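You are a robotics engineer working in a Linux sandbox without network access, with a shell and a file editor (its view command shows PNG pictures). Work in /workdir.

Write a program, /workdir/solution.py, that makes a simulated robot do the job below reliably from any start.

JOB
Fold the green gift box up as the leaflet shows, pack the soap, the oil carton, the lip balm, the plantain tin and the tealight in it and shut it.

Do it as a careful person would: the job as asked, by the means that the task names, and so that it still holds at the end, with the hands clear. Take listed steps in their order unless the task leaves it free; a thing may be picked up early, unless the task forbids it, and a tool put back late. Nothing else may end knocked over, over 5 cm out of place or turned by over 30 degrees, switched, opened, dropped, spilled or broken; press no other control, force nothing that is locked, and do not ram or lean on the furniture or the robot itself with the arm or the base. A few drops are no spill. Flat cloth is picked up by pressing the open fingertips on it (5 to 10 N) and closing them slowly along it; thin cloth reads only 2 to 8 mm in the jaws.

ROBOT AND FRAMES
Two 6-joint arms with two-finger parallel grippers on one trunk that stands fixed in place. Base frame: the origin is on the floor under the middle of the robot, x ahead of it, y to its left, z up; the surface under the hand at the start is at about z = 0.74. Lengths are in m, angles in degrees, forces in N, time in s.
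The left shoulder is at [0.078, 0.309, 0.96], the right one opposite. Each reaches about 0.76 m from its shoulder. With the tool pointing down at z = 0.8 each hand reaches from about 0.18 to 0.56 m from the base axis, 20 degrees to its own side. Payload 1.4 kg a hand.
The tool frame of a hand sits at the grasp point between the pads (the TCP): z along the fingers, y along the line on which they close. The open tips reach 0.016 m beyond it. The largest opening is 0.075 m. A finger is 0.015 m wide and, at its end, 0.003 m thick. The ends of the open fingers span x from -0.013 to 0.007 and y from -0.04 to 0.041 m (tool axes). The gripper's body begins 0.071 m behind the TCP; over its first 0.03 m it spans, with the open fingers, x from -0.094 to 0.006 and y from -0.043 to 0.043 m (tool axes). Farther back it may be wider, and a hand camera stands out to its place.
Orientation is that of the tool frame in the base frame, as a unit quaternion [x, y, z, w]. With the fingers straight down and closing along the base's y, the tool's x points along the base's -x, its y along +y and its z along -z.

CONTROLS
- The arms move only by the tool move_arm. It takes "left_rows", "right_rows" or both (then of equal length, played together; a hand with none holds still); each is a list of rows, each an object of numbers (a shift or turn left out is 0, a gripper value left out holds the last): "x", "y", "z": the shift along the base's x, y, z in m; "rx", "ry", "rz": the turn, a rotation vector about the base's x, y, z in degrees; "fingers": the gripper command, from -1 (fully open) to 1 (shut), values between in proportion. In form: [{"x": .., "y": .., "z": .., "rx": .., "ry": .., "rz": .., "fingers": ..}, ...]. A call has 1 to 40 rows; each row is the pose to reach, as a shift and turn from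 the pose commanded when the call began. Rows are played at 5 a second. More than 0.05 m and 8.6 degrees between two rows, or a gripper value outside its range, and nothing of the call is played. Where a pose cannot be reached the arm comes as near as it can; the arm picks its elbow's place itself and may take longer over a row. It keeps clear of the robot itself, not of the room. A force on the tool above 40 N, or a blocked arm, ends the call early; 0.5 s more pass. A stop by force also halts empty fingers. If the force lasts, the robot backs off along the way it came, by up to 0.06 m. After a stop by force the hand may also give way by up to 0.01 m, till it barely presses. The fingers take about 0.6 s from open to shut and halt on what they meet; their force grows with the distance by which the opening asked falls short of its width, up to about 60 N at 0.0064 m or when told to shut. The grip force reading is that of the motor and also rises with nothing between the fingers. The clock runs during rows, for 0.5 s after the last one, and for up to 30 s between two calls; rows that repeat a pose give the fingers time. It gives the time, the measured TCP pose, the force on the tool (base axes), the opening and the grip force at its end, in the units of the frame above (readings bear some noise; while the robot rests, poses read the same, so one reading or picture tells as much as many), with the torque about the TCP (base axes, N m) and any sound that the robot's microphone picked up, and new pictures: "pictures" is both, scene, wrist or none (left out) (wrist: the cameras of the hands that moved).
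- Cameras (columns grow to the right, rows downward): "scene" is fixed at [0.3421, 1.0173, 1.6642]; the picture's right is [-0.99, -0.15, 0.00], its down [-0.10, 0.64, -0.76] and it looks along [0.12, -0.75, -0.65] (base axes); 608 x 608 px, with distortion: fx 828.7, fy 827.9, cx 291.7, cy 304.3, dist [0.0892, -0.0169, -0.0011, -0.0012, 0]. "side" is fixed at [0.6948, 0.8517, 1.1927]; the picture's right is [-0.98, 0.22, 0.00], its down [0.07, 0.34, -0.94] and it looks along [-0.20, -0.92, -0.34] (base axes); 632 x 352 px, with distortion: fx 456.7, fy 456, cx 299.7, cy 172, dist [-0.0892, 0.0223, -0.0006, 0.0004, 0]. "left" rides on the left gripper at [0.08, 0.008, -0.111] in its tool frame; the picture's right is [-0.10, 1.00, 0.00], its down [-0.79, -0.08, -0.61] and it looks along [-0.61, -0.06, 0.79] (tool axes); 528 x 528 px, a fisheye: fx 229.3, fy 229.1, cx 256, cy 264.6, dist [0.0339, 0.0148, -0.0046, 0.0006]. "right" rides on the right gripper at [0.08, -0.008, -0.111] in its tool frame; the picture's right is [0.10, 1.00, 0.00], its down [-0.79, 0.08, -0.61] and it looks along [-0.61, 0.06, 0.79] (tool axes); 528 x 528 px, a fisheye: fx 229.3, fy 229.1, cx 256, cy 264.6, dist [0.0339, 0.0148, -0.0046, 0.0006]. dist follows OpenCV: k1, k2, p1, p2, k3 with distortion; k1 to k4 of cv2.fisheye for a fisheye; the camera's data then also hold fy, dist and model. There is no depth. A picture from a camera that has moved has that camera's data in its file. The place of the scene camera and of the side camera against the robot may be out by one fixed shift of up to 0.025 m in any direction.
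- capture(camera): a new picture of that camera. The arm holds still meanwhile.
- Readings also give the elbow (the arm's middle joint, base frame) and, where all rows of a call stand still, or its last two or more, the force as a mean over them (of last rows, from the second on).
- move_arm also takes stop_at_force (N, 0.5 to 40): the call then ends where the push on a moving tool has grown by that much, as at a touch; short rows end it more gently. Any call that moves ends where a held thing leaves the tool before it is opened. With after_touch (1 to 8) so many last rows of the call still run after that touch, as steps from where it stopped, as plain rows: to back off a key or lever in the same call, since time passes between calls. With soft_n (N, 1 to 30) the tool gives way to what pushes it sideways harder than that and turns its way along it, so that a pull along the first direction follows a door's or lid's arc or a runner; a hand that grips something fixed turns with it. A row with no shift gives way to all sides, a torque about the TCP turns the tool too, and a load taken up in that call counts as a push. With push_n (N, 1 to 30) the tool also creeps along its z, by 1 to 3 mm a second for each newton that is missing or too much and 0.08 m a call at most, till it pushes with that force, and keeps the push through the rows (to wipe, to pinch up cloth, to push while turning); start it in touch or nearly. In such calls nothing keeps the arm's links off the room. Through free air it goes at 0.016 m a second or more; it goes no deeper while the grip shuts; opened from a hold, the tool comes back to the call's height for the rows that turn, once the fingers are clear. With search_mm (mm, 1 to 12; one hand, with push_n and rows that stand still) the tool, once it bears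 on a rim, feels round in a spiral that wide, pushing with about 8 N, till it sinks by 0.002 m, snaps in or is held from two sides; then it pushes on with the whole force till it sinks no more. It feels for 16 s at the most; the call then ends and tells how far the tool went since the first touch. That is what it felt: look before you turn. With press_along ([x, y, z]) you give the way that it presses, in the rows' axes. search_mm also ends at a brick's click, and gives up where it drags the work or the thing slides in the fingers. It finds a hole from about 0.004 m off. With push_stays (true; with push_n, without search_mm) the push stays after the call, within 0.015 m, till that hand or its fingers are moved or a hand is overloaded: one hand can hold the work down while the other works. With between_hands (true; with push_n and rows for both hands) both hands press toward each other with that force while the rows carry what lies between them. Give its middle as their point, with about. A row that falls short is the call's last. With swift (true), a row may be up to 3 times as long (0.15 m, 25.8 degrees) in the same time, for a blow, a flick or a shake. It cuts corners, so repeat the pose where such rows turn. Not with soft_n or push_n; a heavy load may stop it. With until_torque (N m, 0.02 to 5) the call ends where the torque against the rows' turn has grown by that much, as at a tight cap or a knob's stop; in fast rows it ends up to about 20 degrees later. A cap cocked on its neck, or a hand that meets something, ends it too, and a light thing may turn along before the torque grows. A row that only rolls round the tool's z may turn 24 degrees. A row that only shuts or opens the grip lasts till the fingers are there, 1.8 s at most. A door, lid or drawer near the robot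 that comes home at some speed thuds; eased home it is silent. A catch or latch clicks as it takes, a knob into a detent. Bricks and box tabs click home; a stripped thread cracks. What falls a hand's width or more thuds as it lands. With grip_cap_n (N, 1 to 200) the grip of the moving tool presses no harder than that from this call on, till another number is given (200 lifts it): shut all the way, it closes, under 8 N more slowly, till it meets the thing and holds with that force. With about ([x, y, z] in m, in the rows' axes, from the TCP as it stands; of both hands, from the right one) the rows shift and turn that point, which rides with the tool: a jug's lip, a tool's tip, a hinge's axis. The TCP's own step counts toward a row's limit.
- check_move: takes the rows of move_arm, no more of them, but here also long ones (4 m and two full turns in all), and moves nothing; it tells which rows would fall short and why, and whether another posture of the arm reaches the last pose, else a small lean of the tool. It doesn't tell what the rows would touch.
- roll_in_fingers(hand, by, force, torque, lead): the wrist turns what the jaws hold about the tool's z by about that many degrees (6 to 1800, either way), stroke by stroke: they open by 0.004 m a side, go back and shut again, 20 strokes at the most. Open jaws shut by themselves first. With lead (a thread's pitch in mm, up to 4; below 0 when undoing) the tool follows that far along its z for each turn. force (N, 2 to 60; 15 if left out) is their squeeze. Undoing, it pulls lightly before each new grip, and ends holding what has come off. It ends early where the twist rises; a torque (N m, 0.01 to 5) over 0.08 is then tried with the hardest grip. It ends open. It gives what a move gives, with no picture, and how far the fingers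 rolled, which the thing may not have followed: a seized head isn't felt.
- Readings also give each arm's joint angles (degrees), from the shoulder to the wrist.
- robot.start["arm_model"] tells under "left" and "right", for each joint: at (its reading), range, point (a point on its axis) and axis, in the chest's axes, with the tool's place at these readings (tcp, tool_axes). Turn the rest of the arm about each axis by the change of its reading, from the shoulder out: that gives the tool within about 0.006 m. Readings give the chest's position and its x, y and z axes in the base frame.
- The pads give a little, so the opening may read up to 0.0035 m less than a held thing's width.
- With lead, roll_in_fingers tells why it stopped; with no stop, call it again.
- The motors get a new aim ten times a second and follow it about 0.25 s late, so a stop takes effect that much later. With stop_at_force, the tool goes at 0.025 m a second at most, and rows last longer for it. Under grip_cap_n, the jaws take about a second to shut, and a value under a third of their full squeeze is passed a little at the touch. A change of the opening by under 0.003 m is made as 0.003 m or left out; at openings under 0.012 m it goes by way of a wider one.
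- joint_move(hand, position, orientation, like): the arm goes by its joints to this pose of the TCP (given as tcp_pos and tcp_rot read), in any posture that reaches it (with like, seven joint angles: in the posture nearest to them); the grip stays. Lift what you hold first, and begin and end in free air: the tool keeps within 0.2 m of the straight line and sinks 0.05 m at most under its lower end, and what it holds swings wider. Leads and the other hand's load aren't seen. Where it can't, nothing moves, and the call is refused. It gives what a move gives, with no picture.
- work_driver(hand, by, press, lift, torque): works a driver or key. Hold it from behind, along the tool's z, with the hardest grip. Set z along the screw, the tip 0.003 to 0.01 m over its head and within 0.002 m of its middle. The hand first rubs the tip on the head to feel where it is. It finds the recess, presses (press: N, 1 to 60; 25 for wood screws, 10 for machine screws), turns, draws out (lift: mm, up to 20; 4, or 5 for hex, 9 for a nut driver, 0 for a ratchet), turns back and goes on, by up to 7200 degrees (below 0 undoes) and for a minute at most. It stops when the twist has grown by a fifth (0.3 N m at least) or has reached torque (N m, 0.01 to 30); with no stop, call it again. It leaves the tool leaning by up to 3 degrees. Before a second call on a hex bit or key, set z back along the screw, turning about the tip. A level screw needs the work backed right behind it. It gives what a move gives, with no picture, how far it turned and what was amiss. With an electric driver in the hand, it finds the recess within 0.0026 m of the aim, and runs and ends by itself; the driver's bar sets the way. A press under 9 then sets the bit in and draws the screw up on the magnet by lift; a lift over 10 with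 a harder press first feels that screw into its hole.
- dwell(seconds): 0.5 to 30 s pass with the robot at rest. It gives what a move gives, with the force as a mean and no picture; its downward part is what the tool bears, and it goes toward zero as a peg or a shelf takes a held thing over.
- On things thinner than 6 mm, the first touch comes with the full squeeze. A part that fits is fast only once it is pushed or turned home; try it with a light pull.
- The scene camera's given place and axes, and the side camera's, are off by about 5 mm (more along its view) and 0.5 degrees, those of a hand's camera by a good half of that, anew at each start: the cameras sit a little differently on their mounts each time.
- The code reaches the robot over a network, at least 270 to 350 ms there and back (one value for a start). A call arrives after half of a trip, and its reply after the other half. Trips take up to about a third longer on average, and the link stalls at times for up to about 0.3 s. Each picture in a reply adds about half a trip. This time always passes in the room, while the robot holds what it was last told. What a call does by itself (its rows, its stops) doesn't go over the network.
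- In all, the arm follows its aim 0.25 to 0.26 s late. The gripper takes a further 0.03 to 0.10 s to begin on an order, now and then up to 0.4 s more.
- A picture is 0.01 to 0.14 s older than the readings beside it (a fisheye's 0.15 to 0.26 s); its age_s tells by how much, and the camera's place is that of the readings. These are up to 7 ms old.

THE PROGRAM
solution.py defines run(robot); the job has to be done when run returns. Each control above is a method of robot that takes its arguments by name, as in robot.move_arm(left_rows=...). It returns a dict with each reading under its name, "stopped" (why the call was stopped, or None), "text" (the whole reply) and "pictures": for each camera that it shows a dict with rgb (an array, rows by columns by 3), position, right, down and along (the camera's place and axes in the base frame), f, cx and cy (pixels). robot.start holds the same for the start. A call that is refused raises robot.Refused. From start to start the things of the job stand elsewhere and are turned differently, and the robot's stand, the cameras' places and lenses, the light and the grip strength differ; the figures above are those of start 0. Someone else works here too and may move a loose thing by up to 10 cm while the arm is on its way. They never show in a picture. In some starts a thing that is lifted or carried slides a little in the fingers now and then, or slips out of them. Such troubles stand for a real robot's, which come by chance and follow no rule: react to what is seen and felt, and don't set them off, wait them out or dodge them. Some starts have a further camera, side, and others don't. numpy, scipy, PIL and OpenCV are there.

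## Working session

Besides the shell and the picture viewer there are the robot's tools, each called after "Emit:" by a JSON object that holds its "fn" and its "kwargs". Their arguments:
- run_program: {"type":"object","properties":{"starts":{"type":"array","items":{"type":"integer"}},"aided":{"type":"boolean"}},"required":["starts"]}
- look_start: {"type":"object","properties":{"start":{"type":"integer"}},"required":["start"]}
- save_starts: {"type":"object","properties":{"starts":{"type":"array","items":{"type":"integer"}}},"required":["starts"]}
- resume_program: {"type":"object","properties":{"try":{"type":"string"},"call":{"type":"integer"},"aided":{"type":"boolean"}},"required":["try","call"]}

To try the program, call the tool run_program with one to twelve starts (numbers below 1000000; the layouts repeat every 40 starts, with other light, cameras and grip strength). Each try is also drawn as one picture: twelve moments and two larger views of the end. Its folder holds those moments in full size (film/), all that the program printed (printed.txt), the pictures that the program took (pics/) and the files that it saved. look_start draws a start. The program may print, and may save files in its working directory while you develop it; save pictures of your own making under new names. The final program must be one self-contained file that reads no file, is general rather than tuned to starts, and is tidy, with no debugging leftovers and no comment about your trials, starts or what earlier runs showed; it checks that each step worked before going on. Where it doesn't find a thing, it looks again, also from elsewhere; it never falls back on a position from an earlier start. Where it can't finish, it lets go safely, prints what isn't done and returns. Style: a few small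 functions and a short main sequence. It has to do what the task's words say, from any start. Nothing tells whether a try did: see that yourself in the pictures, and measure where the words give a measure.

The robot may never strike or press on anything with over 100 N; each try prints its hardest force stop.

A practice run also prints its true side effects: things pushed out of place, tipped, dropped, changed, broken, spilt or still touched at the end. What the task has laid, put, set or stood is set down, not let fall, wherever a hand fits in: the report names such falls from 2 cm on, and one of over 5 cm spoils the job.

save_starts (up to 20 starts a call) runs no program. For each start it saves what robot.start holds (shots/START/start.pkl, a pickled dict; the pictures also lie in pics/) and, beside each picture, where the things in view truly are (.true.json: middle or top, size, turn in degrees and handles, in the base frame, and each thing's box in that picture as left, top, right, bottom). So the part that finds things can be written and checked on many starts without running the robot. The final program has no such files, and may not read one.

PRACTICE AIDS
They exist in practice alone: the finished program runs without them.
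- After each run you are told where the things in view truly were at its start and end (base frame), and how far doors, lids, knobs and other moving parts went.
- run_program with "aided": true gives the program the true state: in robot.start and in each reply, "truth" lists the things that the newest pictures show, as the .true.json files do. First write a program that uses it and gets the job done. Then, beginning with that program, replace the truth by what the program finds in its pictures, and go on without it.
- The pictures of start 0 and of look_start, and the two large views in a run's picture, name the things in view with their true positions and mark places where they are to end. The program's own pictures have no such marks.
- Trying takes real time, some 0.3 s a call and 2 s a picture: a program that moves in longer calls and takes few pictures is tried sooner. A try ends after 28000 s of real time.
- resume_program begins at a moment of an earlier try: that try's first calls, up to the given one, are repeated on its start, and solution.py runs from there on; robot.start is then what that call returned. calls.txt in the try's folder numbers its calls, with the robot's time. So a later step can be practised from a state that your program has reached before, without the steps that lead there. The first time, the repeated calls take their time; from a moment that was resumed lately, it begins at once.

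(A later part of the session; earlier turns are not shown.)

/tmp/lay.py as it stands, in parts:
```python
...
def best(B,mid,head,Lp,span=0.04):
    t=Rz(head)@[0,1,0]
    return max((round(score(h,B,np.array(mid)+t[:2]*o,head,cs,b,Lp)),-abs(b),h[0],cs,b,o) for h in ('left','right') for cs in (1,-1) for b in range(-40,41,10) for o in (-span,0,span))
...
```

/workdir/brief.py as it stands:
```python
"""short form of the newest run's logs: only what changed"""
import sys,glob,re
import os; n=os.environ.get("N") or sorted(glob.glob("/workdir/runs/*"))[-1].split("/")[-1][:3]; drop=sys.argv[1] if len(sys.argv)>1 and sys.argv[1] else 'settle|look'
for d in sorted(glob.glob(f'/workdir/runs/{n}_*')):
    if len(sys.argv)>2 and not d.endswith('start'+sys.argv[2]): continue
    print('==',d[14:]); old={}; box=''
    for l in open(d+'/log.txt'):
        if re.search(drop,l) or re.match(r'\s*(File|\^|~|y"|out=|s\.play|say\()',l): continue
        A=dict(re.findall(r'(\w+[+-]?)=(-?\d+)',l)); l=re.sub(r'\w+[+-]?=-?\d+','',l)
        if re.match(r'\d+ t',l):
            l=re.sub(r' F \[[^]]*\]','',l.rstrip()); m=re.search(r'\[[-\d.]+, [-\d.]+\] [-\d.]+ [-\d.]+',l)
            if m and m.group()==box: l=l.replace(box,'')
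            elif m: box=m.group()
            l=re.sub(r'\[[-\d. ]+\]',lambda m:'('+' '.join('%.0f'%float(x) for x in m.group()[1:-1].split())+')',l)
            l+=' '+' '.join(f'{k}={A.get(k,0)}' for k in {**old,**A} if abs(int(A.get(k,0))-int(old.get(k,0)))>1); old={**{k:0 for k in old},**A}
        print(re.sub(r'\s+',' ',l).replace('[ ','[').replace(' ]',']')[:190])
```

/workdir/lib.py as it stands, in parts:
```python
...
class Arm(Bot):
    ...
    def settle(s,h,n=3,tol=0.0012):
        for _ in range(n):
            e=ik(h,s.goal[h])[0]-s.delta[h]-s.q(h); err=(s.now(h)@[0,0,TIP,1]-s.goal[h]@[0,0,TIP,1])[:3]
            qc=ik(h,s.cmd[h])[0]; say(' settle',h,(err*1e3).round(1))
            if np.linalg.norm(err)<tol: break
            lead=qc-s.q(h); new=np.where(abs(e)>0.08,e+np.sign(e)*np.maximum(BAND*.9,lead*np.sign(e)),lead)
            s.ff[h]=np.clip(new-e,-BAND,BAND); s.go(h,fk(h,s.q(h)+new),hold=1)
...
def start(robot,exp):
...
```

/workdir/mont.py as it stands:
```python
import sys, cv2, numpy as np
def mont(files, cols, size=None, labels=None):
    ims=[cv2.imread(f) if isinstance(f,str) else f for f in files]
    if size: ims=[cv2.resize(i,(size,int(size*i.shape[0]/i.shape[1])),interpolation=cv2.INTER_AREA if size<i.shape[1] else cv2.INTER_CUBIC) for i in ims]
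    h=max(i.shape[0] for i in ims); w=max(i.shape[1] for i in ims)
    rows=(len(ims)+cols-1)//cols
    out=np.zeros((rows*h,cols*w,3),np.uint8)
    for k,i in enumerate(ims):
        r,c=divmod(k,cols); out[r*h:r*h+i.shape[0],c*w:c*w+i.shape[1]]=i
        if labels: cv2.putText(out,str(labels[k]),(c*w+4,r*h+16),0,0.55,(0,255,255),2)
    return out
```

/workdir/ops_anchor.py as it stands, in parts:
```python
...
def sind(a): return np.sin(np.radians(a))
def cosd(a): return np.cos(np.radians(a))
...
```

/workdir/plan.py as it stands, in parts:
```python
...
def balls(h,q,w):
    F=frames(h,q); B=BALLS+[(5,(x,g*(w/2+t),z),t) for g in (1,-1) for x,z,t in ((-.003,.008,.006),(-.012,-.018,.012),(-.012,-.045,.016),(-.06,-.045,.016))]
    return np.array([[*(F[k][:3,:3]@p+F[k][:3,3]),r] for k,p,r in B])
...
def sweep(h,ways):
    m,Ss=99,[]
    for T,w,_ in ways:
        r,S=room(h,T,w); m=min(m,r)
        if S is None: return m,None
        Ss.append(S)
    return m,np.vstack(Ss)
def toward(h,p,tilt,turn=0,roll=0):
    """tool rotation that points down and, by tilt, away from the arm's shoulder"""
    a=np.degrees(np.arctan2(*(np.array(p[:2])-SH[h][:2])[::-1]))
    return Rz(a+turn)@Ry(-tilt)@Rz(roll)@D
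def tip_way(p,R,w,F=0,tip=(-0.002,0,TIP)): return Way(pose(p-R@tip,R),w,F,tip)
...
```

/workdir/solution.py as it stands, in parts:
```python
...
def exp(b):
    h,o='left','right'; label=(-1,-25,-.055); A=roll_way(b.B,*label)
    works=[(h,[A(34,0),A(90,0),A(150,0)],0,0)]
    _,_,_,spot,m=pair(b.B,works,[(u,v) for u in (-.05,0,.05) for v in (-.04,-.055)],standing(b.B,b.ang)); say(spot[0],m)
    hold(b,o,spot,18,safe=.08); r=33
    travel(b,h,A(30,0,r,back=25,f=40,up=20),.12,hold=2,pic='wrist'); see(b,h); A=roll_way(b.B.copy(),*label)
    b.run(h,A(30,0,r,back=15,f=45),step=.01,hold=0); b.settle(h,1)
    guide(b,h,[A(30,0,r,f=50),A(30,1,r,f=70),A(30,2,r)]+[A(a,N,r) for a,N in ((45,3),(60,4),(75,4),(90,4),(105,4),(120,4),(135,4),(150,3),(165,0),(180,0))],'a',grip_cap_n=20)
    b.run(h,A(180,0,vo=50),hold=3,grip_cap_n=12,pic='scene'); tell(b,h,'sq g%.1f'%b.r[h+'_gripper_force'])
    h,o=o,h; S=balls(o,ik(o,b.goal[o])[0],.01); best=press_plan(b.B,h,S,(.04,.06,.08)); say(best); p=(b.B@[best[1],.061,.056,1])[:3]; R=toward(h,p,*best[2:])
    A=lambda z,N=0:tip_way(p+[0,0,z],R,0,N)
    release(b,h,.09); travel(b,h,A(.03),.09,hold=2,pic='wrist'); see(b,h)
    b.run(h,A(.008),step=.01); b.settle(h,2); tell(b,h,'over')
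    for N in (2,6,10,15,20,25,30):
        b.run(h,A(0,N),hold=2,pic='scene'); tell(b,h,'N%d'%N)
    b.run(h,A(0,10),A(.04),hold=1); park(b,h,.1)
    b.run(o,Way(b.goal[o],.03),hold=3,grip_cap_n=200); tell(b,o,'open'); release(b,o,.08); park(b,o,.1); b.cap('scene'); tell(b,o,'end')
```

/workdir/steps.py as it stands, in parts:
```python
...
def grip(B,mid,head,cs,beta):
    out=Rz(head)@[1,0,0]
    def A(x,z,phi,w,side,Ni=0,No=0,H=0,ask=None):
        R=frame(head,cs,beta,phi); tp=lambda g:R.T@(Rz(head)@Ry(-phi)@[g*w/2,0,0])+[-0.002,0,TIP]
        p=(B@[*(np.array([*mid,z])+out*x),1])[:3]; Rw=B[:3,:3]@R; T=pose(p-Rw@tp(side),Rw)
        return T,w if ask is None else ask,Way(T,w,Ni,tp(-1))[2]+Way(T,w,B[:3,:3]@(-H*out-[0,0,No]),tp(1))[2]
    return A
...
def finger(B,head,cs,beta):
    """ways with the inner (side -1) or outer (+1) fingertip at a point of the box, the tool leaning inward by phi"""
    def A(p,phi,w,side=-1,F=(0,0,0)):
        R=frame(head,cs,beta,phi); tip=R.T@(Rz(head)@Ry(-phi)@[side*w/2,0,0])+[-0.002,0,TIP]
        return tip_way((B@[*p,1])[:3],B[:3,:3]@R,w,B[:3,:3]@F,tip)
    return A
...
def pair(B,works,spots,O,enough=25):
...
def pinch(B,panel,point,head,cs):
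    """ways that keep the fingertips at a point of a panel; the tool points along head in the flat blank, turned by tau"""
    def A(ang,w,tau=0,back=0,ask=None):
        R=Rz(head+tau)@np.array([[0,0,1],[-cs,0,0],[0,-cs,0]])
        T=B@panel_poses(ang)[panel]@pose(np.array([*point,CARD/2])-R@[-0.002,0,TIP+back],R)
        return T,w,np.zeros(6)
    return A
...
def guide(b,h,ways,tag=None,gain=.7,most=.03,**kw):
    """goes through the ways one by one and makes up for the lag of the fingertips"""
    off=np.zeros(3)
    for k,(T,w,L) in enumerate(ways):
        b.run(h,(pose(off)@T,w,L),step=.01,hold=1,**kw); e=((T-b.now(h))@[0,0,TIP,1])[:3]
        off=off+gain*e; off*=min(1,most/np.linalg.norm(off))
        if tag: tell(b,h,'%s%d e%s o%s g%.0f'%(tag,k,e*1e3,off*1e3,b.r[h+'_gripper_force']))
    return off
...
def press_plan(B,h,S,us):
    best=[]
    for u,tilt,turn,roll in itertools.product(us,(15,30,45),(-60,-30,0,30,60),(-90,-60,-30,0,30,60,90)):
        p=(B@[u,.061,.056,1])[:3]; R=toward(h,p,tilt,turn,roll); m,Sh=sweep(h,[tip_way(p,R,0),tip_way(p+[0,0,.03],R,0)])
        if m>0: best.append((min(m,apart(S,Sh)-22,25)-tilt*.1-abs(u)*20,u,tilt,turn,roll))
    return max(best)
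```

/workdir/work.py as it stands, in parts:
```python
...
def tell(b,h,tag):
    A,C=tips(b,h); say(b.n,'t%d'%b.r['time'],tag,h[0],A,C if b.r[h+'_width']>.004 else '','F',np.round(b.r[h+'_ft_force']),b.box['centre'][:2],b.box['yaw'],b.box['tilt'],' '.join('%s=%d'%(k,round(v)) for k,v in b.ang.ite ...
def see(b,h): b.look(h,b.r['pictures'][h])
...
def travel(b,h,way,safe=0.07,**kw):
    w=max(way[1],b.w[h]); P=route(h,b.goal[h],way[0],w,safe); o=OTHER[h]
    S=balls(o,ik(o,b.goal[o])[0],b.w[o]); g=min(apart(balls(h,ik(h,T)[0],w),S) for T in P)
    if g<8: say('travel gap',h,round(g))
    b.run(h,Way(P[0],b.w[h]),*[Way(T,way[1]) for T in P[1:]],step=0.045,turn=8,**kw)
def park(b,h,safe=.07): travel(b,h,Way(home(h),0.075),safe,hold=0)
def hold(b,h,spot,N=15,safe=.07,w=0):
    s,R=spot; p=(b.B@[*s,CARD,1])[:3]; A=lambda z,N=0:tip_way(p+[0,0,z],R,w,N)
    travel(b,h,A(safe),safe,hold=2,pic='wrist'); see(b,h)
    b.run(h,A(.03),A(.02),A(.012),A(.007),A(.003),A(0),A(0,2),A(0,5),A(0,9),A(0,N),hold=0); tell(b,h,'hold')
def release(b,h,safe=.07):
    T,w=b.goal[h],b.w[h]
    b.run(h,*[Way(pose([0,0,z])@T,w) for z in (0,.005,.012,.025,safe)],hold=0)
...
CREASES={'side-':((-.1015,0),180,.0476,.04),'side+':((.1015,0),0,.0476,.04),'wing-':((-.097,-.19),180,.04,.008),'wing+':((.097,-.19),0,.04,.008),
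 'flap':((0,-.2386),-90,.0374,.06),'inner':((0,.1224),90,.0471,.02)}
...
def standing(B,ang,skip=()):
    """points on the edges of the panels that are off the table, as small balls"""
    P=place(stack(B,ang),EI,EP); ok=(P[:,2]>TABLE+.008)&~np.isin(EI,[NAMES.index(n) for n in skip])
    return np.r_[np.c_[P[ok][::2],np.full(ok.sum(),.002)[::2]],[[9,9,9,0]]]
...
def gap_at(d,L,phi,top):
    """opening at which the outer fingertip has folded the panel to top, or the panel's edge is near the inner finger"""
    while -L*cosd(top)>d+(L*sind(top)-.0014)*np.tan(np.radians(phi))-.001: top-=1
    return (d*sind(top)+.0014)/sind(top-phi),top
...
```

View /workdir/runs/051_start34/film.png

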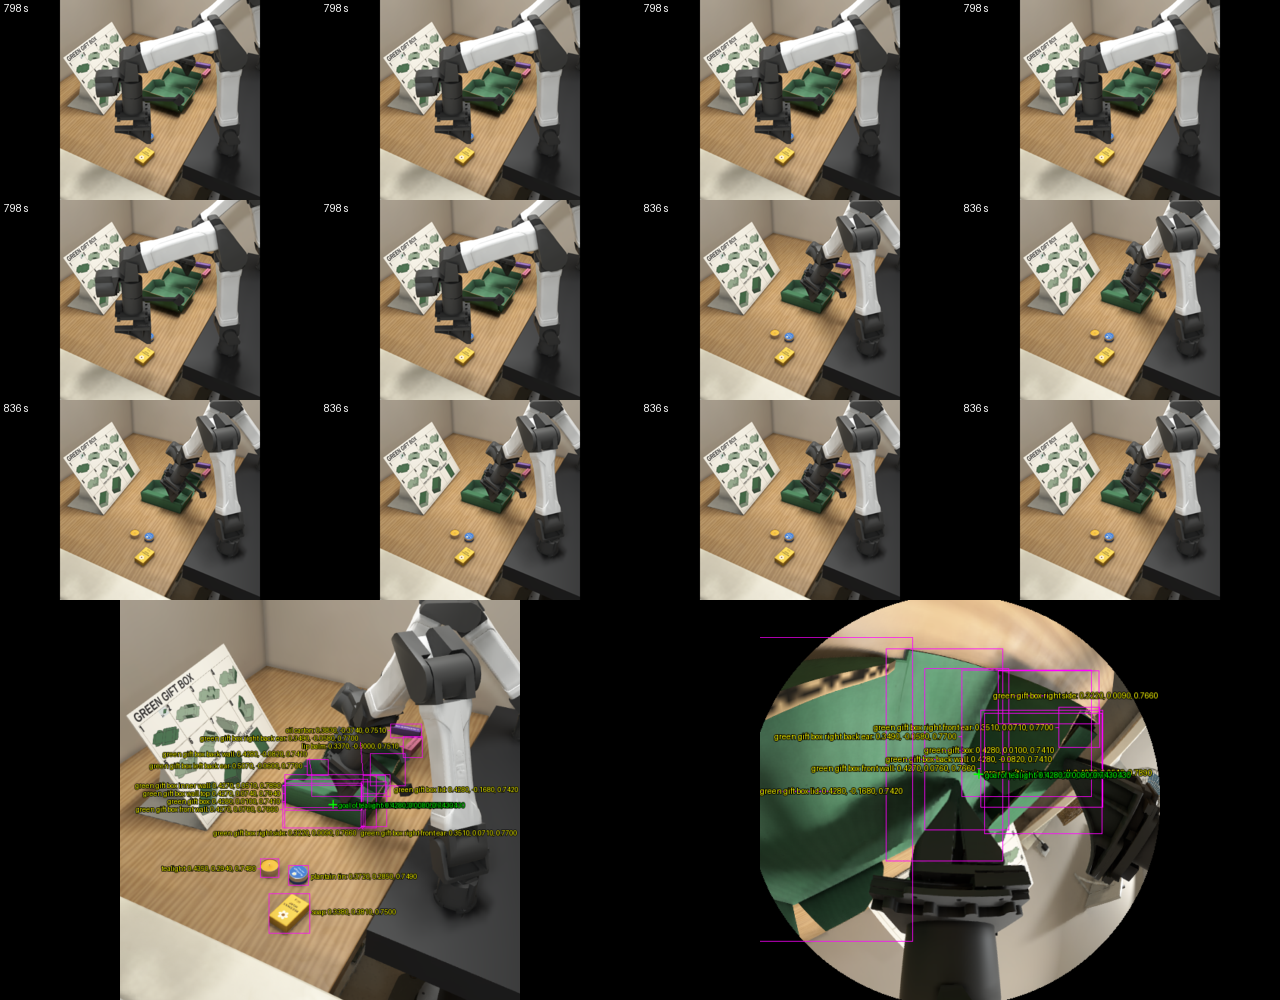

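```bash
cd /workdir; sed -i 's/\[A(a,N,r) for a,N in/[A(a,N,r,vo=np.interp(a,[120,150],[77,70])) for a,N in/' solution.py; cat solution.py | head -12
```

```text
import sys; sys.path.insert(0,'/workdir')
from steps import *
def run(robot): start(robot,exp)
def exp(b):
    h,o='left','right'; label=(-1,-25,-.055); A=roll_way(b.B,*label)
    works=[(h,[A(34,0),A(90,0),A(150,0)],0,0)]
    _,_,_,spot,m=pair(b.B,works,[(u,v) for u in (-.05,0,.05) for v in (-.04,-.055)],standing(b.B,b.ang)); say(spot[0],m)
    hold(b,o,spot,18,safe=.08); r=33
    travel(b,h,A(30,0,r,back=25,f=40,up=20),.12,hold=2,pic='wrist'); see(b,h); A=roll_way(b.B.copy(),*label)
    b.run(h,A(30,0,r,back=15,f=45),step=.01,hold=0); b.settle(h,1)
    guide(b,h,[A(30,0,r,f=50),A(30,1,r,f=70),A(30,2,r)]+[A(a,N,r,vo=np.interp(a,[120,150],[77,70])) for a,N in ((45,3),(60,4),(75,4),(90,4),(105,4),(120,4),(135,4),(150,3),(165,0),(180,0))],'a',grip_cap_n=20)
    b.run(h,A(180,0,vo=50),hold=3,grip_cap_n=12,pic='scene'); tell(b,h,'sq g%.1f'%b.r[h+'_gripper_force'])
```

Emit:
{"fn": "resume_program", "kwargs": {"try": "042_start34", "call": 227, "aided": true}}

```text
start 34: the program ran to its end; ended at 865 s after 30 calls; force stops 0; side effects: gift box front is still touched; gift box inner is still touched; picture: runs/052_start34/film.png
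truly, at the start (base frame, m): green gift box middle [0.405, 0.019, 0.741], turned 167.0 degrees; soap middle [0.338, 0.381, 0.75], turned -9.0 degrees; green gift box inside top [0.405, 0.017, 0.743], turned 167.0 degrees; oil carton middle [0.383, -0.374, 0.751], turned -83.0 degrees; lip balm middle [0.336, -0.292, 0.751], turned 177.0 degrees; plantain tin middle [0.372, 0.285, 0.749], turned -25.0 degrees; tealight middle [0.435, 0.294, 0.748], turned -90.0 degrees; green gift box right back ear middle [0.262, -0.04, 0.741], turned to 0.0 degrees (shut 90.0, open 0.0); green gift box right lid wing middle [0.251, -0.13, 0.741], turned to 0.0 degrees (shut 90.0, open 0.0); green gift box right front ear middle [0.304, 0.138, 0.741], turned to -0.0 degrees (shut 90.0, open 0.0); green gift box back wall middle [0.384, -0.07, 0.741], turned to -0.0 degrees (shut 90.0, open 0.0); green gift box right side middle [0.282, 0.048, 0.741], turned to 0.0 degrees (shut 90.0, open 0.0); green gift box lid middle [0.364, -0.154, 0.741], turned to 0.0 degrees (shut 90.0, open 0.0); green gift box wall top middle [0.433, 0.134, 0.741], turned to -0.0 degrees (shut 90.0, open 0.0); green gift box front wall middle [0.426, 0.107, 0.741], turned to -0.0 degrees (shut 90.0, open 0.0); green gift box inner wall middle [0.439, 0.161, 0.741], turned to 0.0 degrees (shut 90.0, open 0.0)
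truly, at the end (base frame, m): green gift box middle [0.427, 0.008, 0.748], turned -178.0 degrees; soap middle [0.338, 0.381, 0.75], turned -9.0 degrees; green gift box inside top [0.427, 0.006, 0.749], turned -178.0 degrees; oil carton middle [0.383, -0.374, 0.751], turned -83.0 degrees; lip balm middle [0.337, -0.3, 0.751], turned 176.0 degrees; plantain tin middle [0.372, 0.285, 0.749], turned -25.0 degrees; tealight middle [0.435, 0.294, 0.748], turned -90.0 degrees; green gift box right front ear middle [0.353, 0.068, 0.778], turned to 89.8 degrees (shut 90.0, open 0.0); green gift box left front ear middle [0.499, 0.074, 0.769], turned to 89.8 degrees (shut 90.0, open 0.0); green gift box inner wall middle [0.426, 0.068, 0.776], turned to 115.4 degrees (shut 90.0, open 0.0); green gift box front wall middle [0.426, 0.074, 0.773], turned to 90.3 degrees (shut 90.0, open 0.0); green gift box left side middle [0.53, 0.012, 0.766], turned to 88.1 degrees (shut 90.0, open 0.0); green gift box wall top middle [0.428, 0.071, 0.799], turned to 64.4 degrees (shut 90.0, open 0.0); green gift box right side middle [0.326, 0.004, 0.779], turned to 88.1 degrees (shut 90.0, open 0.0); green gift box left back ear middle [0.507, -0.059, 0.768], turned to 75.3 degrees (shut 90.0, open 0.0); green gift box right back ear middle [0.356, -0.062, 0.778], turned to 81.3 degrees (shut 90.0, open 0.0)
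truly, parts that move: green gift box right back ear turns from 90 (shut) to 0 (open) degrees: 0 at the start, 0 to 81.4 on the way, 81.3 at the end; green gift box right lid wing turns from 90 (shut) to 0 (open) degrees: 0 at the start, 0 to 86.5 on the way, 86.5 at the end; green gift box right front ear turns from 90 (shut) to 0 (open) degrees: -0 at the start, -0 to 95.1 on the way, 89.8 at the end; green gift box back wall turns from 90 (shut) to 0 (open) degrees: -0 at the start, -0.2 to 3.9 on the way, 0.4 at the end; green gift box right side turns from 90 (shut) to 0 (open) degrees: 0 at the start, 0 to 88.1 on the way, 88.1 at the end; green gift box lid turns from 90 (shut) to 0 (open) degrees: 0 at the start, 0 to 0.1 on the way, -0 at the end; green gift box wall top turns from 90 (shut) to 0 (open) degrees: -0 at the start, -0 to 65.1 on the way, 64.4 at the end; green gift box front wall turns from 90 (shut) to 0 (open) degrees: -0 at the start, -0 to 91.5 on the way, 90.3 at the end
```

```bash
cd /workdir; python3 brief.py | sed 's/ e(.*) o([^)]*)//'; ls runs/052*/pics
```

```text
== 052_start34
resumed /workdir/runs/042_start34/snaps.pkl 228 
(0, -0.055) (71, 28, 51) 
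230 t811 hold r (-9 -54 2) [0.427, 0.01] -180.0 0 bear-=81 wing-=86 fear-=82 side-=78 top=12 front=52 inner=22 flap=86 wing+=90 bear+=75 side+=76 fear+=91
234 t819 a0 g33 l (-58 110 75) 
235 t821 a1 g34 l (-55 78 91) fear-=84 front=72
236 t823 a2 g34 l (-55 46 87) fear-=91 top=16 front=90 inner=26
237 t825 a3 g33 l (-54 39 82) fear-=94 top=18 inner=34
238 t826 a4 g0 l (-55 53 77) (-55 34 77) top=20 inner=42
239 t827 a5 g0 l (-54 71 67) (-54 32 68) top=18 inner=60
240 t829 a6 g0 l (-53 79 59) (-54 30 59) top=20 inner=70
241 t830 a7 g0 l (-54 78 53) (-55 29 54) inner=80
242 t832 a8 g0 l (-54 76 46) (-54 31 46) inner=91
243 t833 a9 g7 l (-51 71 38) (-51 32 39) inner=100
244 t835 a10 g15 l (-51 71 32) (-51 36 32) side-=84 top=24 inner=107
245 t836 a11 g14 l (-51 71 26) (-51 41 26) top=31 inner=112
246 t838 a12 g12 l (-51 71 20) (-52 50 20) [0.428, 0.01] -180.0 0 top=44 inner=116
247 t840 sq g9.9 l (-52 67 27) (-52 56 26) [0.428, 0.01] -180.0 4 side-=88 top=53 inner=122 back=4
(18.9, 0.08, 45, 60, 0) 
252 t854 over r (84 60 62) [0.426, 0.007] -178.0 4 top=60 inner=120 side+=88 back=0
253 t855 N2 r (83 61 60) 
254 t857 N6 r (83 60 58) 
255 t859 N10 r (83 60 56) 
256 t861 N15 r (83 60 55) 
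257 t863 N20 r (81 58 52) [0.427, 0.008] -178.0 4 
STOP 258 stopped in row 4 (right hand): the arm was blocked; the commanded pose is now the measured one 
Exception: stop 
 
283_right.json
283_right.png
285_left.json
285_left.png
301_scene.json
301_scene.png
303_right.json
303_right.png
307_scene.json
307_scene.png
308_scene.json
308_scene.png
309_scene.json
309_scene.png
310_scene.json
310_scene.png
311_scene.json
311_scene.png
312_scene.json
312_scene.png
```

```bash
cd /workdir; python3 -c "
from mont import *
f=[cv2.imread('runs/052_start34/pics/%d_scene.png'%k)[180:440,180:440] for k in (307,311,312)]
f.append(cv2.imread('runs/052_start34/pics/303_right.png'))
cv2.imwrite('v/a.png',mont(f,2,560))"; grep "N[0-9]\|over" runs/052_start34/log.txt | cut -c1-90;  grep STOP runs/052_start34/log.txt
```

```text
252 t854 over r [83.6 60.  62.3]  F [15.  4. -1.] [0.426, 0.007] -178.0 4 bear-=81 wing-=8
253 t855 N2 r [83.4 60.6 59.7]  F [10.  1.  8.] [0.426, 0.007] -178.0 4 bear-=81 wing-=86 
254 t857 N6 r [83.4 60.  57.9]  F [ 2. -2. 10.] [0.426, 0.007] -178.0 4 bear-=81 wing-=86 
255 t859 N10 r [83.2 59.8 56.5]  F [-6. -4. 14.] [0.426, 0.007] -178.0 4 bear-=81 wing-=86
256 t861 N15 r [83.3 59.7 54.8]  F [ 3. -2. 21.] [0.426, 0.007] -178.0 4 bear-=81 wing-=86
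257 t863 N20 r [80.9 58.  51.5]  F [ 1. -3. 24.] [0.427, 0.008] -178.0 4 bear-=81 wing-=86
STOP 258 stopped in row 4 (right hand): the arm was blocked; the commanded pose is now the measured one
    say('STOP',s.n,s.r['stopped']); raise Exception('stop')
```

View /workdir/v/a.png

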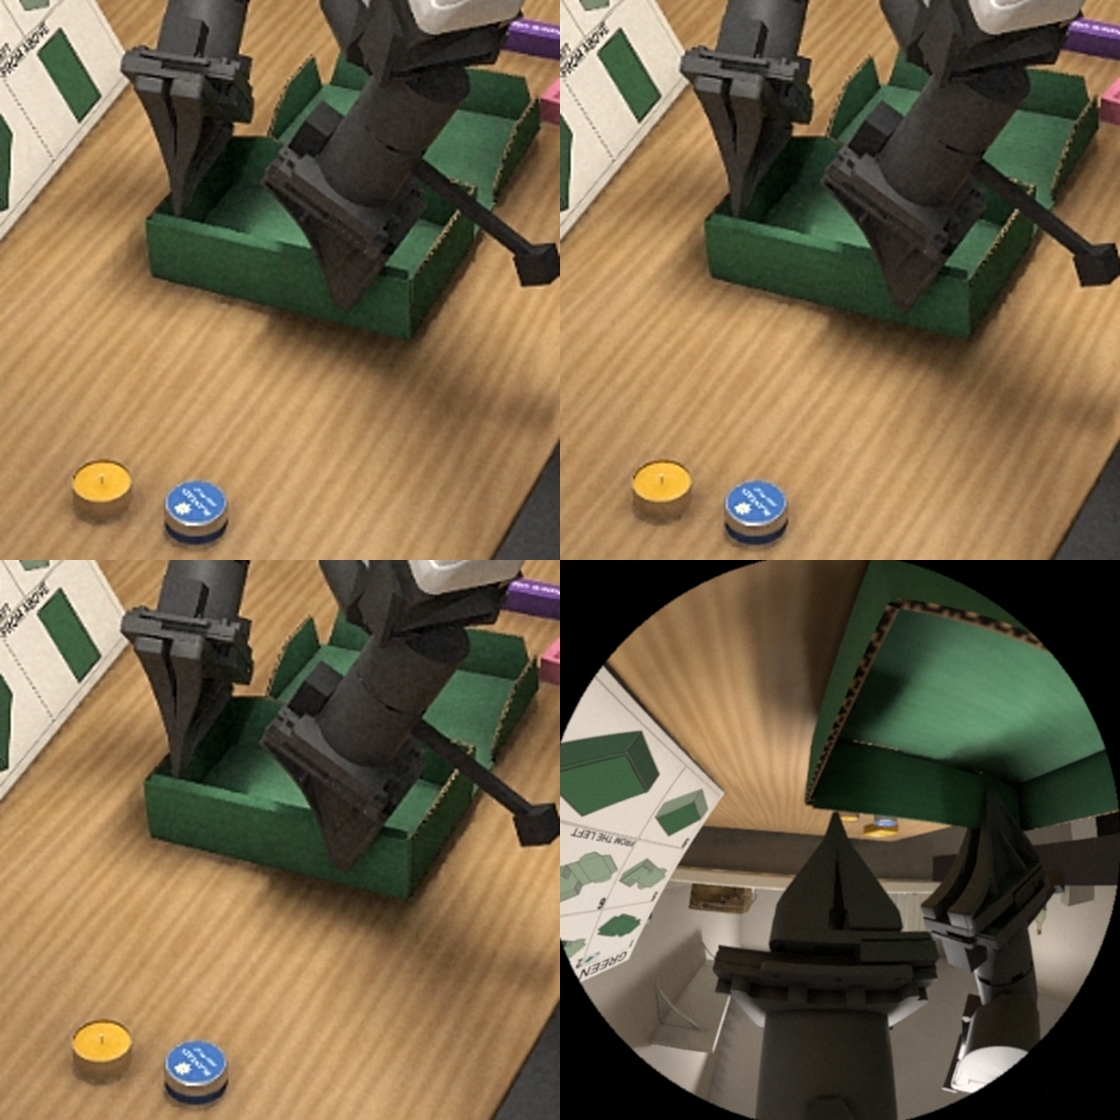

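```bash
cd /workdir; cat > solution.py <<'EOF'
import sys; sys.path.insert(0,'/workdir')
from steps import *
def run(robot): start(robot,exp)
def exp(b):
    h,o='left','right'; label=(-1,-25,-.055); A=finger(b.B.copy(),90,-1,-25)
    b.run(h,A((-.055,.069,.018),0,.0125,1,(0,0,-5)),hold=3,grip_cap_n=20); tell(b,h,'loose w%.1f g%.1f'%(b.r[h+'_width']*1e3,b.r[h+'_gripper_force']))
    h,o=o,h; S=balls(o,ik(o,b.goal[o])[0],.01); best=press_plan(b.B,h,S,(.04,.06,.08)); say(best); p=(b.B@[best[1],.0625,.056,1])[:3]; R=toward(h,p,*best[2:])
    A=lambda z,N=0:tip_way(p+[0,0,z],R,0,N)
    release(b,h,.09); travel(b,h,A(.03),.09,hold=2,pic='wrist'); see(b,h)
    b.run(h,A(.008),step=.01); b.settle(h,2); tell(b,h,'over')
    for N in (2,6,10,15,20):
        b.run(h,A(0,N),hold=2,pic='scene' if N>9 else 'none'); tell(b,h,'N%d'%N)
    A2=finger(b.B.copy(),90,-1,-25)
    for w,N in ((.009,5),(.005,15),(.0125,5),(.005,15)):
        b.run(o,A2((-.055,.068,.018),0,w,1,(0,0,-N)),hold=3,grip_cap_n=8,pic='scene'); tell(b,o,'w%.1f g%.1f'%(b.r[o+'_width']*1e3,b.r[o+'_gripper_force']))
    b.run(h,A(0,10),A(.04),hold=1); park(b,h,.1)
    b.run(o,Way(b.goal[o],.03),hold=3,grip_cap_n=200); tell(b,o,'open'); release(b,o,.08); park(b,o,.1); b.cap('scene'); tell(b,o,'end')
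EOF
sed -n '243,250p' runs/052_start34/calls.txt | cut -c1-150
```

```text
243 835.4 s move_arm
244 836.7 s move_arm
245 838.5 s move_arm
246 840.9 s move_arm
247 844.3 s move_arm
248 849.4 s move_arm
249 851.8 s move_arm
250 853.0 s move_arm
```

Emit:
{"fn": "resume_program", "kwargs": {"try": "052_start34", "call": 245, "aided": true}}

```text
start 34: the program ran to its end; ended at 866 s after 13 calls; force stops 1, the hardest at 40 N; side effects: gift box front is still touched; gift box inner is still touched; picture: runs/053_start34/film.png
truly, at the start (base frame, m): green gift box middle [0.405, 0.019, 0.741], turned 167.0 degrees; soap middle [0.338, 0.381, 0.75], turned -9.0 degrees; green gift box inside top [0.405, 0.017, 0.743], turned 167.0 degrees; oil carton middle [0.383, -0.374, 0.751], turned -83.0 degrees; lip balm middle [0.336, -0.292, 0.751], turned 177.0 degrees; plantain tin middle [0.372, 0.285, 0.749], turned -25.0 degrees; tealight middle [0.435, 0.294, 0.748], turned -90.0 degrees; green gift box right back ear middle [0.262, -0.04, 0.741], turned to 0.0 degrees (shut 90.0, open 0.0); green gift box right lid wing middle [0.251, -0.13, 0.741], turned to 0.0 degrees (shut 90.0, open 0.0); green gift box right front ear middle [0.304, 0.138, 0.741], turned to -0.0 degrees (shut 90.0, open 0.0); green gift box back wall middle [0.384, -0.07, 0.741], turned to -0.0 degrees (shut 90.0, open 0.0); green gift box right side middle [0.282, 0.048, 0.741], turned to 0.0 degrees (shut 90.0, open 0.0); green gift box lid middle [0.364, -0.154, 0.741], turned to 0.0 degrees (shut 90.0, open 0.0); green gift box wall top middle [0.433, 0.134, 0.741], turned to -0.0 degrees (shut 90.0, open 0.0); green gift box front wall middle [0.426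, 0.107, 0.741], turned to -0.0 degrees (shut 90.0, open 0.0); green gift box inner wall middle [0.439, 0.161, 0.741], turned to 0.0 degrees (shut 90.0, open 0.0)
truly, at the end (base frame, m): green gift box middle [0.424, 0.016, 0.741], turned -176.0 degrees; soap middle [0.338, 0.381, 0.75], turned -9.0 degrees; oil carton middle [0.383, -0.374, 0.751], turned -83.0 degrees; lip balm middle [0.337, -0.3, 0.751], turned 176.0 degrees; plantain tin middle [0.372, 0.285, 0.749], turned -25.0 degrees; tealight middle [0.435, 0.294, 0.748], turned -90.0 degrees; green gift box right front ear middle [0.347, 0.075, 0.767], turned to 89.7 degrees (shut 90.0, open 0.0); green gift box left front ear middle [0.493, 0.085, 0.767], turned to 89.7 degrees (shut 90.0, open 0.0); green gift box left side middle [0.526, 0.023, 0.766], turned to 88.2 degrees (shut 90.0, open 0.0); green gift box inner wall middle [0.42, 0.076, 0.769], turned to 111.6 degrees (shut 90.0, open 0.0); green gift box front wall middle [0.42, 0.083, 0.766], turned to 90.1 degrees (shut 90.0, open 0.0); green gift box wall top middle [0.42, 0.079, 0.792], turned to 68.3 degrees (shut 90.0, open 0.0); green gift box right side middle [0.322, 0.009, 0.766], turned to 88.3 degrees (shut 90.0, open 0.0); green gift box left back ear middle [0.505, -0.049, 0.767], turned to 75.2 degrees (shut 90.0, open 0.0); green gift box right back ear middle [0.354, -0.056, 0.767], turned to 81.2 degrees (shut 90.0, open 0.0); green gift box back wall middle [0.431, -0.075, 0.741], turned to 0.0 degrees (shut 90.0, open 0.0)
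truly, parts that move: green gift box right back ear turns from 90 (shut) to 0 (open) degrees: 0 at the start, 0 to 81.4 on the way, 81.2 at the end; green gift box right lid wing turns from 90 (shut) to 0 (open) degrees: 0 at the start, 0 to 86.5 on the way, 86.5 at the end; green gift box right front ear turns from 90 (shut) to 0 (open) degrees: -0 at the start, -0 to 95.1 on the way, 89.7 at the end; green gift box back wall turns from 90 (shut) to 0 (open) degrees: -0 at the start, -0.2 to 2.2 on the way, 0 at the end; green gift box right side turns from 90 (shut) to 0 (open) degrees: 0 at the start, 0 to 88.3 on the way, 88.3 at the end; green gift box lid turns from 90 (shut) to 0 (open) degrees: 0 at the start, 0 to 0.1 on the way, -0 at the end; green gift box wall top turns from 90 (shut) to 0 (open) degrees: -0 at the start, -0 to 69.9 on the way, 68.3 at the end; green gift box front wall turns from 90 (shut) to 0 (open) degrees: -0 at the start, -0 to 91.5 on the way, 90.1 at the end
```

```bash
cd /workdir; python3 brief.py | sed 's/ e(.*) o([^)]*)//'; ls runs/053*/pics
```

```text
== 053_start34
resumed /workdir/runs/052_start34/snaps.pkl 246 
247 t840 loose w13.0 g6.9 l (-52 68 22) (-52 55 22) [0.428, 0.01] -180.0 2 bear-=81 wing-=86 fear-=90 back=2 side-=87 top=50 front=90 inner=122 flap=86 wing+=90 bear+=75 side+=76 fear+=91
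(np.float64(18.144781763331345), 0.08, 45, 60, 0) 
252 t853 over r (87 60 62) [0.42, 0.012] -179.0 1 top=52 side+=88
253 t854 N2 r (88 61 60) 
STOP 254 stopped in row 4 (left hand): 
255 t859 N6 r (88 60 58) 
256 t860 N10 r (88 60 57) [0.42, 0.012] -179.0 2 top=56
257 t862 N15 r (86 60 54) [0.421, 0.012] -179.0 1 top=60 inner=115
258 t864 N20 r (86 58 50) [0.421, 0.012] -178.0 2 top=70 inner=107
STOP 259 stopped in row 4 (right hand): the force on the tool passed its limit at 40 N (the readings are from after the stop); the commanded pose is now the measured one 
Exception: stop 
 
305_right.json
305_right.png
312_scene.json
312_scene.png
313_scene.json
313_scene.png
314_scene.json
314_scene.png
315_scene.json
315_scene.png
```

```bash
cd /workdir; cat >> steps.py <<'EOF'
def squash(b,h,A,L,th,top,N=19,lean=45,cap=10):
    s=L*sind(th); d=min(.069-L*cosd(th),.9*L); w0=min(.075,d+L*cosd(th)+.012); a=lambda phi,w,n=N,z=CARD:A(-d,z,phi,w,-1,n)
    b.run(h,a(0,w0,0,s+.015),a(0,w0,0,.011),step=.012,hold=0,grip_cap_n=200); b.settle(h,1)
    ways=[a(0,w0,0,.007),a(0,w0,0),a(0,w0,2),a(0,w0)]
    for phi in np.linspace(0,lean,8):
        rho=np.degrees(np.arcsin(min((s+d*sind(phi))/L,1))); ways.append(a(phi,d*cosd(phi)+L*cosd(rho)-.003))
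    w1=d*cosd(lean)+L*cosd(rho)-.003; w2,t=gap_at(d,L,lean,top)
    b.run(h,*ways[:5],turn=8,hold=2,grip_cap_n=cap); tell(b,h,' grip w%.1f g%.1f'%(b.r[h+'_width']*1e3,b.r[h+'_gripper_force']))
    b.run(h,*ways[5:9],turn=8,hold=1); tell(b,h,' half w%.1f g%.1f'%(b.r[h+'_width']*1e3,b.r[h+'_gripper_force']))
    b.run(h,*ways[9:],turn=8,hold=1); tell(b,h,' lean w%.1f g%.1f'%(b.r[h+'_width']*1e3,b.r[h+'_gripper_force']))
    b.run(h,*[a(lean,w) for w in np.linspace(w1,w2,7)[1:]],turn=8,hold=2)
    tell(b,h,' squash d%.0f to%d w%.1f/%.1f g%.1f'%(d*1e3,t,b.r[h+'_width']*1e3,w2*1e3,b.r[h+'_gripper_force']))
    return [a(lean,.075,12),a(lean-8,.075,4),a(20,.075,0,.008),a(10,.075,0,.02)]
EOF
cat > solution.py <<'EOF'
import sys; sys.path.insert(0,'/workdir')
from steps import *
def run(robot): start(robot,exp)
def exp(b):
    mid,head,L,_=CREASES['top']
    for h,cs,beta in itertools.product(HANDS,(1,-1),(-20,-10,0,10,20)):
        A=grip(b.B,mid,head,cs,beta); say(h,cs,beta,[round(sweep(h,[A(-.025,.06,0,.075,-1),A(-.02,CARD,lean,.05,-1),A(-.04,CARD,lean,.015,-1)])[0]) for lean in (45,55,65)])
    h,cs,beta='right',1,0
    _,h,cs,beta=max((min(20,sweep(h,[A(-.025,.06,0,.075,-1),A(-.02,CARD,55,.05,-1),A(-.04,CARD,55,.015,-1)])[0])-abs(beta)*.3,h,cs,beta) for h,cs,beta in itertools.product(HANDS,(1,-1),(-20,-10,0,10,20)) for A in [grip(b.B,mid,head,cs,beta)])
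    say(h,cs,beta,_); park(b,OTHER[h],.08)
    travel(b,h,grip(b.B,mid,head,cs,beta)(-.03,L+.015,0,.075,-1),.07,hold=2,pic='wrist')
    for k in range(4):
        see(b,h); th=b.ang['top']+b.ang['inner']; tell(b,h,' rest')
        if th>75: break
        A=grip(b.B.copy(),mid,head,cs,beta)
        b.run(h,*squash(b,h,A,L,th,165,lean=55),A(-.03,L+.015,0,.075,-1),turn=8,hold=2,pic='wrist',grip_cap_n=200)
    park(b,h,.08); b.cap('scene'); tell(b,h,'end')
EOF
```

```text
(no output)
```

Emit:
{"fn": "resume_program", "kwargs": {"try": "046_start34", "call": 238, "aided": true}}

```text
start 34: the program ran to its end; ended at 867 s after 11 calls; force stops 0; side effects: none; picture: runs/054_start34/film.png
truly, at the start (base frame, m): green gift box middle [0.405, 0.019, 0.741], turned 167.0 degrees; soap middle [0.338, 0.381, 0.75], turned -9.0 degrees; green gift box inside top [0.405, 0.017, 0.743], turned 167.0 degrees; oil carton middle [0.383, -0.374, 0.751], turned -83.0 degrees; lip balm middle [0.336, -0.292, 0.751], turned 177.0 degrees; plantain tin middle [0.372, 0.285, 0.749], turned -25.0 degrees; tealight middle [0.435, 0.294, 0.748], turned -90.0 degrees; green gift box right back ear middle [0.262, -0.04, 0.741], turned to 0.0 degrees (shut 90.0, open 0.0); green gift box right lid wing middle [0.251, -0.13, 0.741], turned to 0.0 degrees (shut 90.0, open 0.0); green gift box right front ear middle [0.304, 0.138, 0.741], turned to -0.0 degrees (shut 90.0, open 0.0); green gift box back wall middle [0.384, -0.07, 0.741], turned to -0.0 degrees (shut 90.0, open 0.0); green gift box right side middle [0.282, 0.048, 0.741], turned to 0.0 degrees (shut 90.0, open 0.0); green gift box lid middle [0.364, -0.154, 0.741], turned to 0.0 degrees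 (shut 90.0, open 0.0); green gift box wall top middle [0.433, 0.134, 0.741], turned to -0.0 degrees (shut 90.0, open 0.0); green gift box front wall middle [0.426, 0.107, 0.741], turned to -0.0 degrees (shut 90.0, open 0.0); green gift box inner wall middle [0.439, 0.161, 0.741], turned to 0.0 degrees (shut 90.0, open 0.0)
truly, at the end (base frame, m): green gift box middle [0.385, -0.025, 0.742], turned 178.0 degrees; soap middle [0.338, 0.381, 0.75], turned -9.0 degrees; green gift box inside top [0.385, -0.026, 0.743], turned 178.0 degrees; oil carton middle [0.383, -0.374, 0.751], turned -83.0 degrees; lip balm middle [0.337, -0.308, 0.751], turned 178.0 degrees; plantain tin middle [0.372, 0.285, 0.749], turned -25.0 degrees; tealight middle [0.435, 0.294, 0.748], turned -90.0 degrees; green gift box lid flap middle [0.375, -0.265, 0.762], turned to 85.5 degrees (shut 90.0, open 0.0); green gift box right lid wing middle [0.28, -0.201, 0.76], turned to 86.5 degrees (shut 90.0, open 0.0); green gift box lid middle [0.378, -0.202, 0.742], turned to 0.0 degrees (shut 90.0, open 0.0); lid middle [0.13, 0.76, 0.974], turned -140.0 degrees; lavender oil bottle middle [0.13, 0.76, 0.94], turned -140.0 degrees; green gift box left lid wing middle [0.474, -0.209, 0.76], turned to 90.2 degrees (shut 90.0, open 0.0); desk fan middle [0.391, 0.825, 1.099], turned -176.0 degrees; green gift box right back ear middle [0.301, -0.089, 0.772], turned to 80.9 degrees (shut 90.0, open 0.0); green gift box back wall middle [0.381, -0.116, 0.741], turned to 0.0 degrees (shut 90.0, open 0.0)
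truly, parts that move: green gift box right back ear turns from 90 (shut) to 0 (open) degrees: 0 at the start, -0.4 to 149.3 on the way, 80.9 at the end; green gift box right lid wing turns from 90 (shut) to 0 (open) degrees: 0 at the start, 0 to 86.7 on the way, 86.5 at the end; green gift box right front ear turns from 90 (shut) to 0 (open) degrees: -0 at the start, -0.2 to 147.3 on the way, 80.9 at the end; green gift box back wall turns from 90 (shut) to 0 (open) degrees: -0 at the start, -0.6 to 2.5 on the way, 0 at the end; green gift box right side turns from 90 (shut) to 0 (open) degrees: 0 at the start, 0 to 90.8 on the way, 75.2 at the end; green gift box lid turns from 90 (shut) to 0 (open) degrees: 0 at the start, 0 to 1.5 on the way, 0 at the end; green gift box wall top turns from 90 (shut) to 0 (open) degrees: -0 at the start, -0.1 to 137.7 on the way, 80.8 at the end; green gift box front wall turns from 90 (shut) to 0 (open) degrees: -0 at the start, -2.2 to 0.5 on the way, -0 at the end
```

```bash
cd /workdir; python3 brief.py | sed 's/ e(.*) o([^)]*)//'; ls runs/054*/pics
```

```text
== 054_start34
resumed /workdir/runs/046_start34/snaps.pkl 238 
left 1 -20 [-25, -25, -25] 
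left 1 -10 [-27, -27, -27] 
left 1 0 [-29, -29, -29] 
left 1 10 [-32, -32, -32] 
left 1 20 [-36, -36, -36] 
left -1 -20 [18, -2, -29] 
left -1 -10 [-16, -24, -38] 
left -1 0 [-21, -34, -61] 
left -1 10 [-31, -56, -81] 
left -1 20 [-53, -76, -97] 
right 1 -20 [-1, -1, -1] 
right 1 -10 [-3, -3, -3] 
right 1 0 [-5, -5, -5] 
right 1 10 [-9, -9, -9] 
right 1 20 [-20, -20, -20] 
right -1 -20 [25, 13, -1] 
right -1 -10 [22, 16, 1] 
right -1 0 [-16, -16, -16] 
right -1 10 [-43, -43, -43] 
right -1 20 [-70, -70, -70] 
right -1 -10 12.810481849003136 
240 t839 rest r (0 160 66) (1 85 66) [0.382, -0.027] 178.0 0 bear-=81 wing-=86 fear-=70 side-=76 top=32 inner=7 flap=86 wing+=90 bear+=-8 side+=68 fear+=82
243 t846 grip w66.0 g1.2 r (-2 155 1) (-1 89 1) [0.382, -0.03] 178.0 0 top=34 inner=10
244 t847 half w45.5 g0.2 r (2 127 25) (2 88 1) top=77 inner=21
245 t849 lean w15.5 g0.0 r (1 96 11) (2 87 -2) [0.382, -0.029] 178.0 0 fear-=86 top=128 inner=19 fear+=86
246 t857 squash d27 to159 w12.0/11.4 g0.1 r (2 94 8) (2 87 -2) fear-=90 side-=75 top=138 inner=16 fear+=90
247 t861 rest r (-2 166 69) (-2 91 68) [0.385, -0.025] 178.0 0 fear-=81 top=81 inner=9 fear+=82
249 t866 end r (-71 -397 205) (-106 -463 206) 
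291_left.json
291_left.png
293_right.json
293_right.png
300_right.json
300_right.png
302_scene.json
302_scene.png
```

```bash
cd /workdir; cat >> steps.py <<'EOF'
def raise_ways(B,cs,tau,u,t0=90,lean=15):
    A=pinch(B,'inner',(u,.15),-90,cs); at=lambda f,t,w=0,back=0:A({'front':f,'top':t},w,tau,back); t1=20+lean
    return [at(0,t0,.04,.04),at(0,t0,.04),at(0,t0,.012),at(0,t0)],[at(70*s,t0+(t1-t0)*s,0,.002) for s in np.linspace(0,1,8)],[at(50,55),at(35,70),at(35,70,.02),at(35,70,.05),at(35,70,.05,.04)]
def roll_way(B,cs,beta,u=0):
    A=finger(B,90,cs,beta)
    def two(P,Q,F=(0,0)):
        d=np.subtract(P,Q); return A((u,P[0]/1e3,P[1]/1e3),-np.degrees(np.arctan2(d[1],-d[0])),np.hypot(*d)/1e3,-1,(0,*F))
    def push(f,w=74,up=0,out=0):
        Q=np.array([66.5+38*cosd(f)+1.5+out,1.4+38*sind(f)+up]); return two(Q+w*np.array([-cosd(27),sind(27)]),Q)
    def at(a,N,r=32,back=0,vo=68):
        n=np.array([cosd(a),sind(a)]); P=np.array([59.6,50.4])+r*np.array([-sind(a),cosd(a)])+(1.4+back)*n
        return two(P,(vo,min(39,P[1])),(0,-N*n[1]))
    return push,at
def roll_keys(B,*label):
    push,at=roll_way(B,*label); return [push(35,up=70,out=15),push(35,out=10),push(90),at(90,0),at(120,0),at(180,0)]
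def front_plans(B,ang):
    works=[(h,[W[0][0],W[0][1],W[1][3],W[1][-1],W[2][-1]],abs(tau)*.2+abs(u)*100+(15-lean)*.3,(cs,tau,u,ang['top']+ang['inner'],lean)) for h,cs,tau,u,lean in itertools.product(HANDS,(1,-1),range(-40,41,10),(-.04,0,.04),(0,15)) for W in [raise_ways(B,cs,tau,u,90,lean)]]
    spots=[(u,v) for u in (-.05,0,.05) for v in (-.03,-.055)]; one=pair(B,works,spots,standing(B,ang))
    works=[(h,roll_keys(B,cs,beta,u),abs(beta)*.2+abs(u)*100,(cs,beta,u)) for h,cs,beta,u in itertools.product(HANDS,(1,-1),range(-40,41,10),(-.03,0,.03)) if beta*cs>-25]
    return one,pair(B,works,spots,standing(B,ang))
def front_up(b):
    _,h,label,spot,m=front_plans(b.B,b.ang)[0]; say('plan front',h,label,spot[0],m); o=OTHER[h]
    hold(b,o,spot,16,safe=.08)
    travel(b,h,raise_ways(b.B,*label)[0][0],.07,hold=2,pic='wrist'); see(b,h); grab,turn,up=raise_ways(b.B.copy(),*label)
    b.run(h,*grab[1:],step=.012,hold=2,grip_cap_n=15); tell(b,h,'pinch w%.1f'%(b.r[h+'_width']*1e3))
    b.run(h,*turn,step=.012,hold=7,pic='scene'); tell(b,h,' turn'); b.run(h,*up,step=.012,hold=0,grip_cap_n=200); tell(b,h,' rest')
    park(b,h,.12); release(b,o,.08); park(b,o,.08)
def front_roll(b):
    _,h,label,spot,m=front_plans(b.B,b.ang)[1]; say('plan roll',h,label,spot[0],m); o=OTHER[h]
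    hold(b,o,spot,18,safe=.08); f0=b.ang['front']
    travel(b,h,roll_keys(b.B,*label)[0],.09,hold=2,pic='wrist'); see(b,h); push,A=roll_way(b.B.copy(),*label)
    b.run(h,push(f0,out=14,up=20),push(f0,out=10),step=.012,hold=0)
    guide(b,h,[push(f0+8),push(55),push(70),push(80),push(90),A(75,0)]+[A(a,N) for a,N in ((90,2),(105,5),(120,7),(135,7),(150,6),(165,3),(180,0))],'a',grip_cap_n=25)
    b.run(h,A(180,0,vo=58.3),hold=3,grip_cap_n=40,pic='both'); tell(b,h,'sq g%.1f'%b.r[h+'_gripper_force'])
    b.run(h,A(180,0,back=10,vo=78),hold=2,grip_cap_n=200); tell(b,h,'open'); release(b,h,.08)
    park(b,h,.1); release(b,o,.08); park(b,o,.08); b.cap('scene'); tell(b,h,'end')
EOF
cat > solution.py <<'EOF'
import sys; sys.path.insert(0,'/workdir')
from steps import *
def run(robot): start(robot,exp)
def exp(b):
    front_up(b); front_roll(b)
EOF
```

```text
(no output)
```

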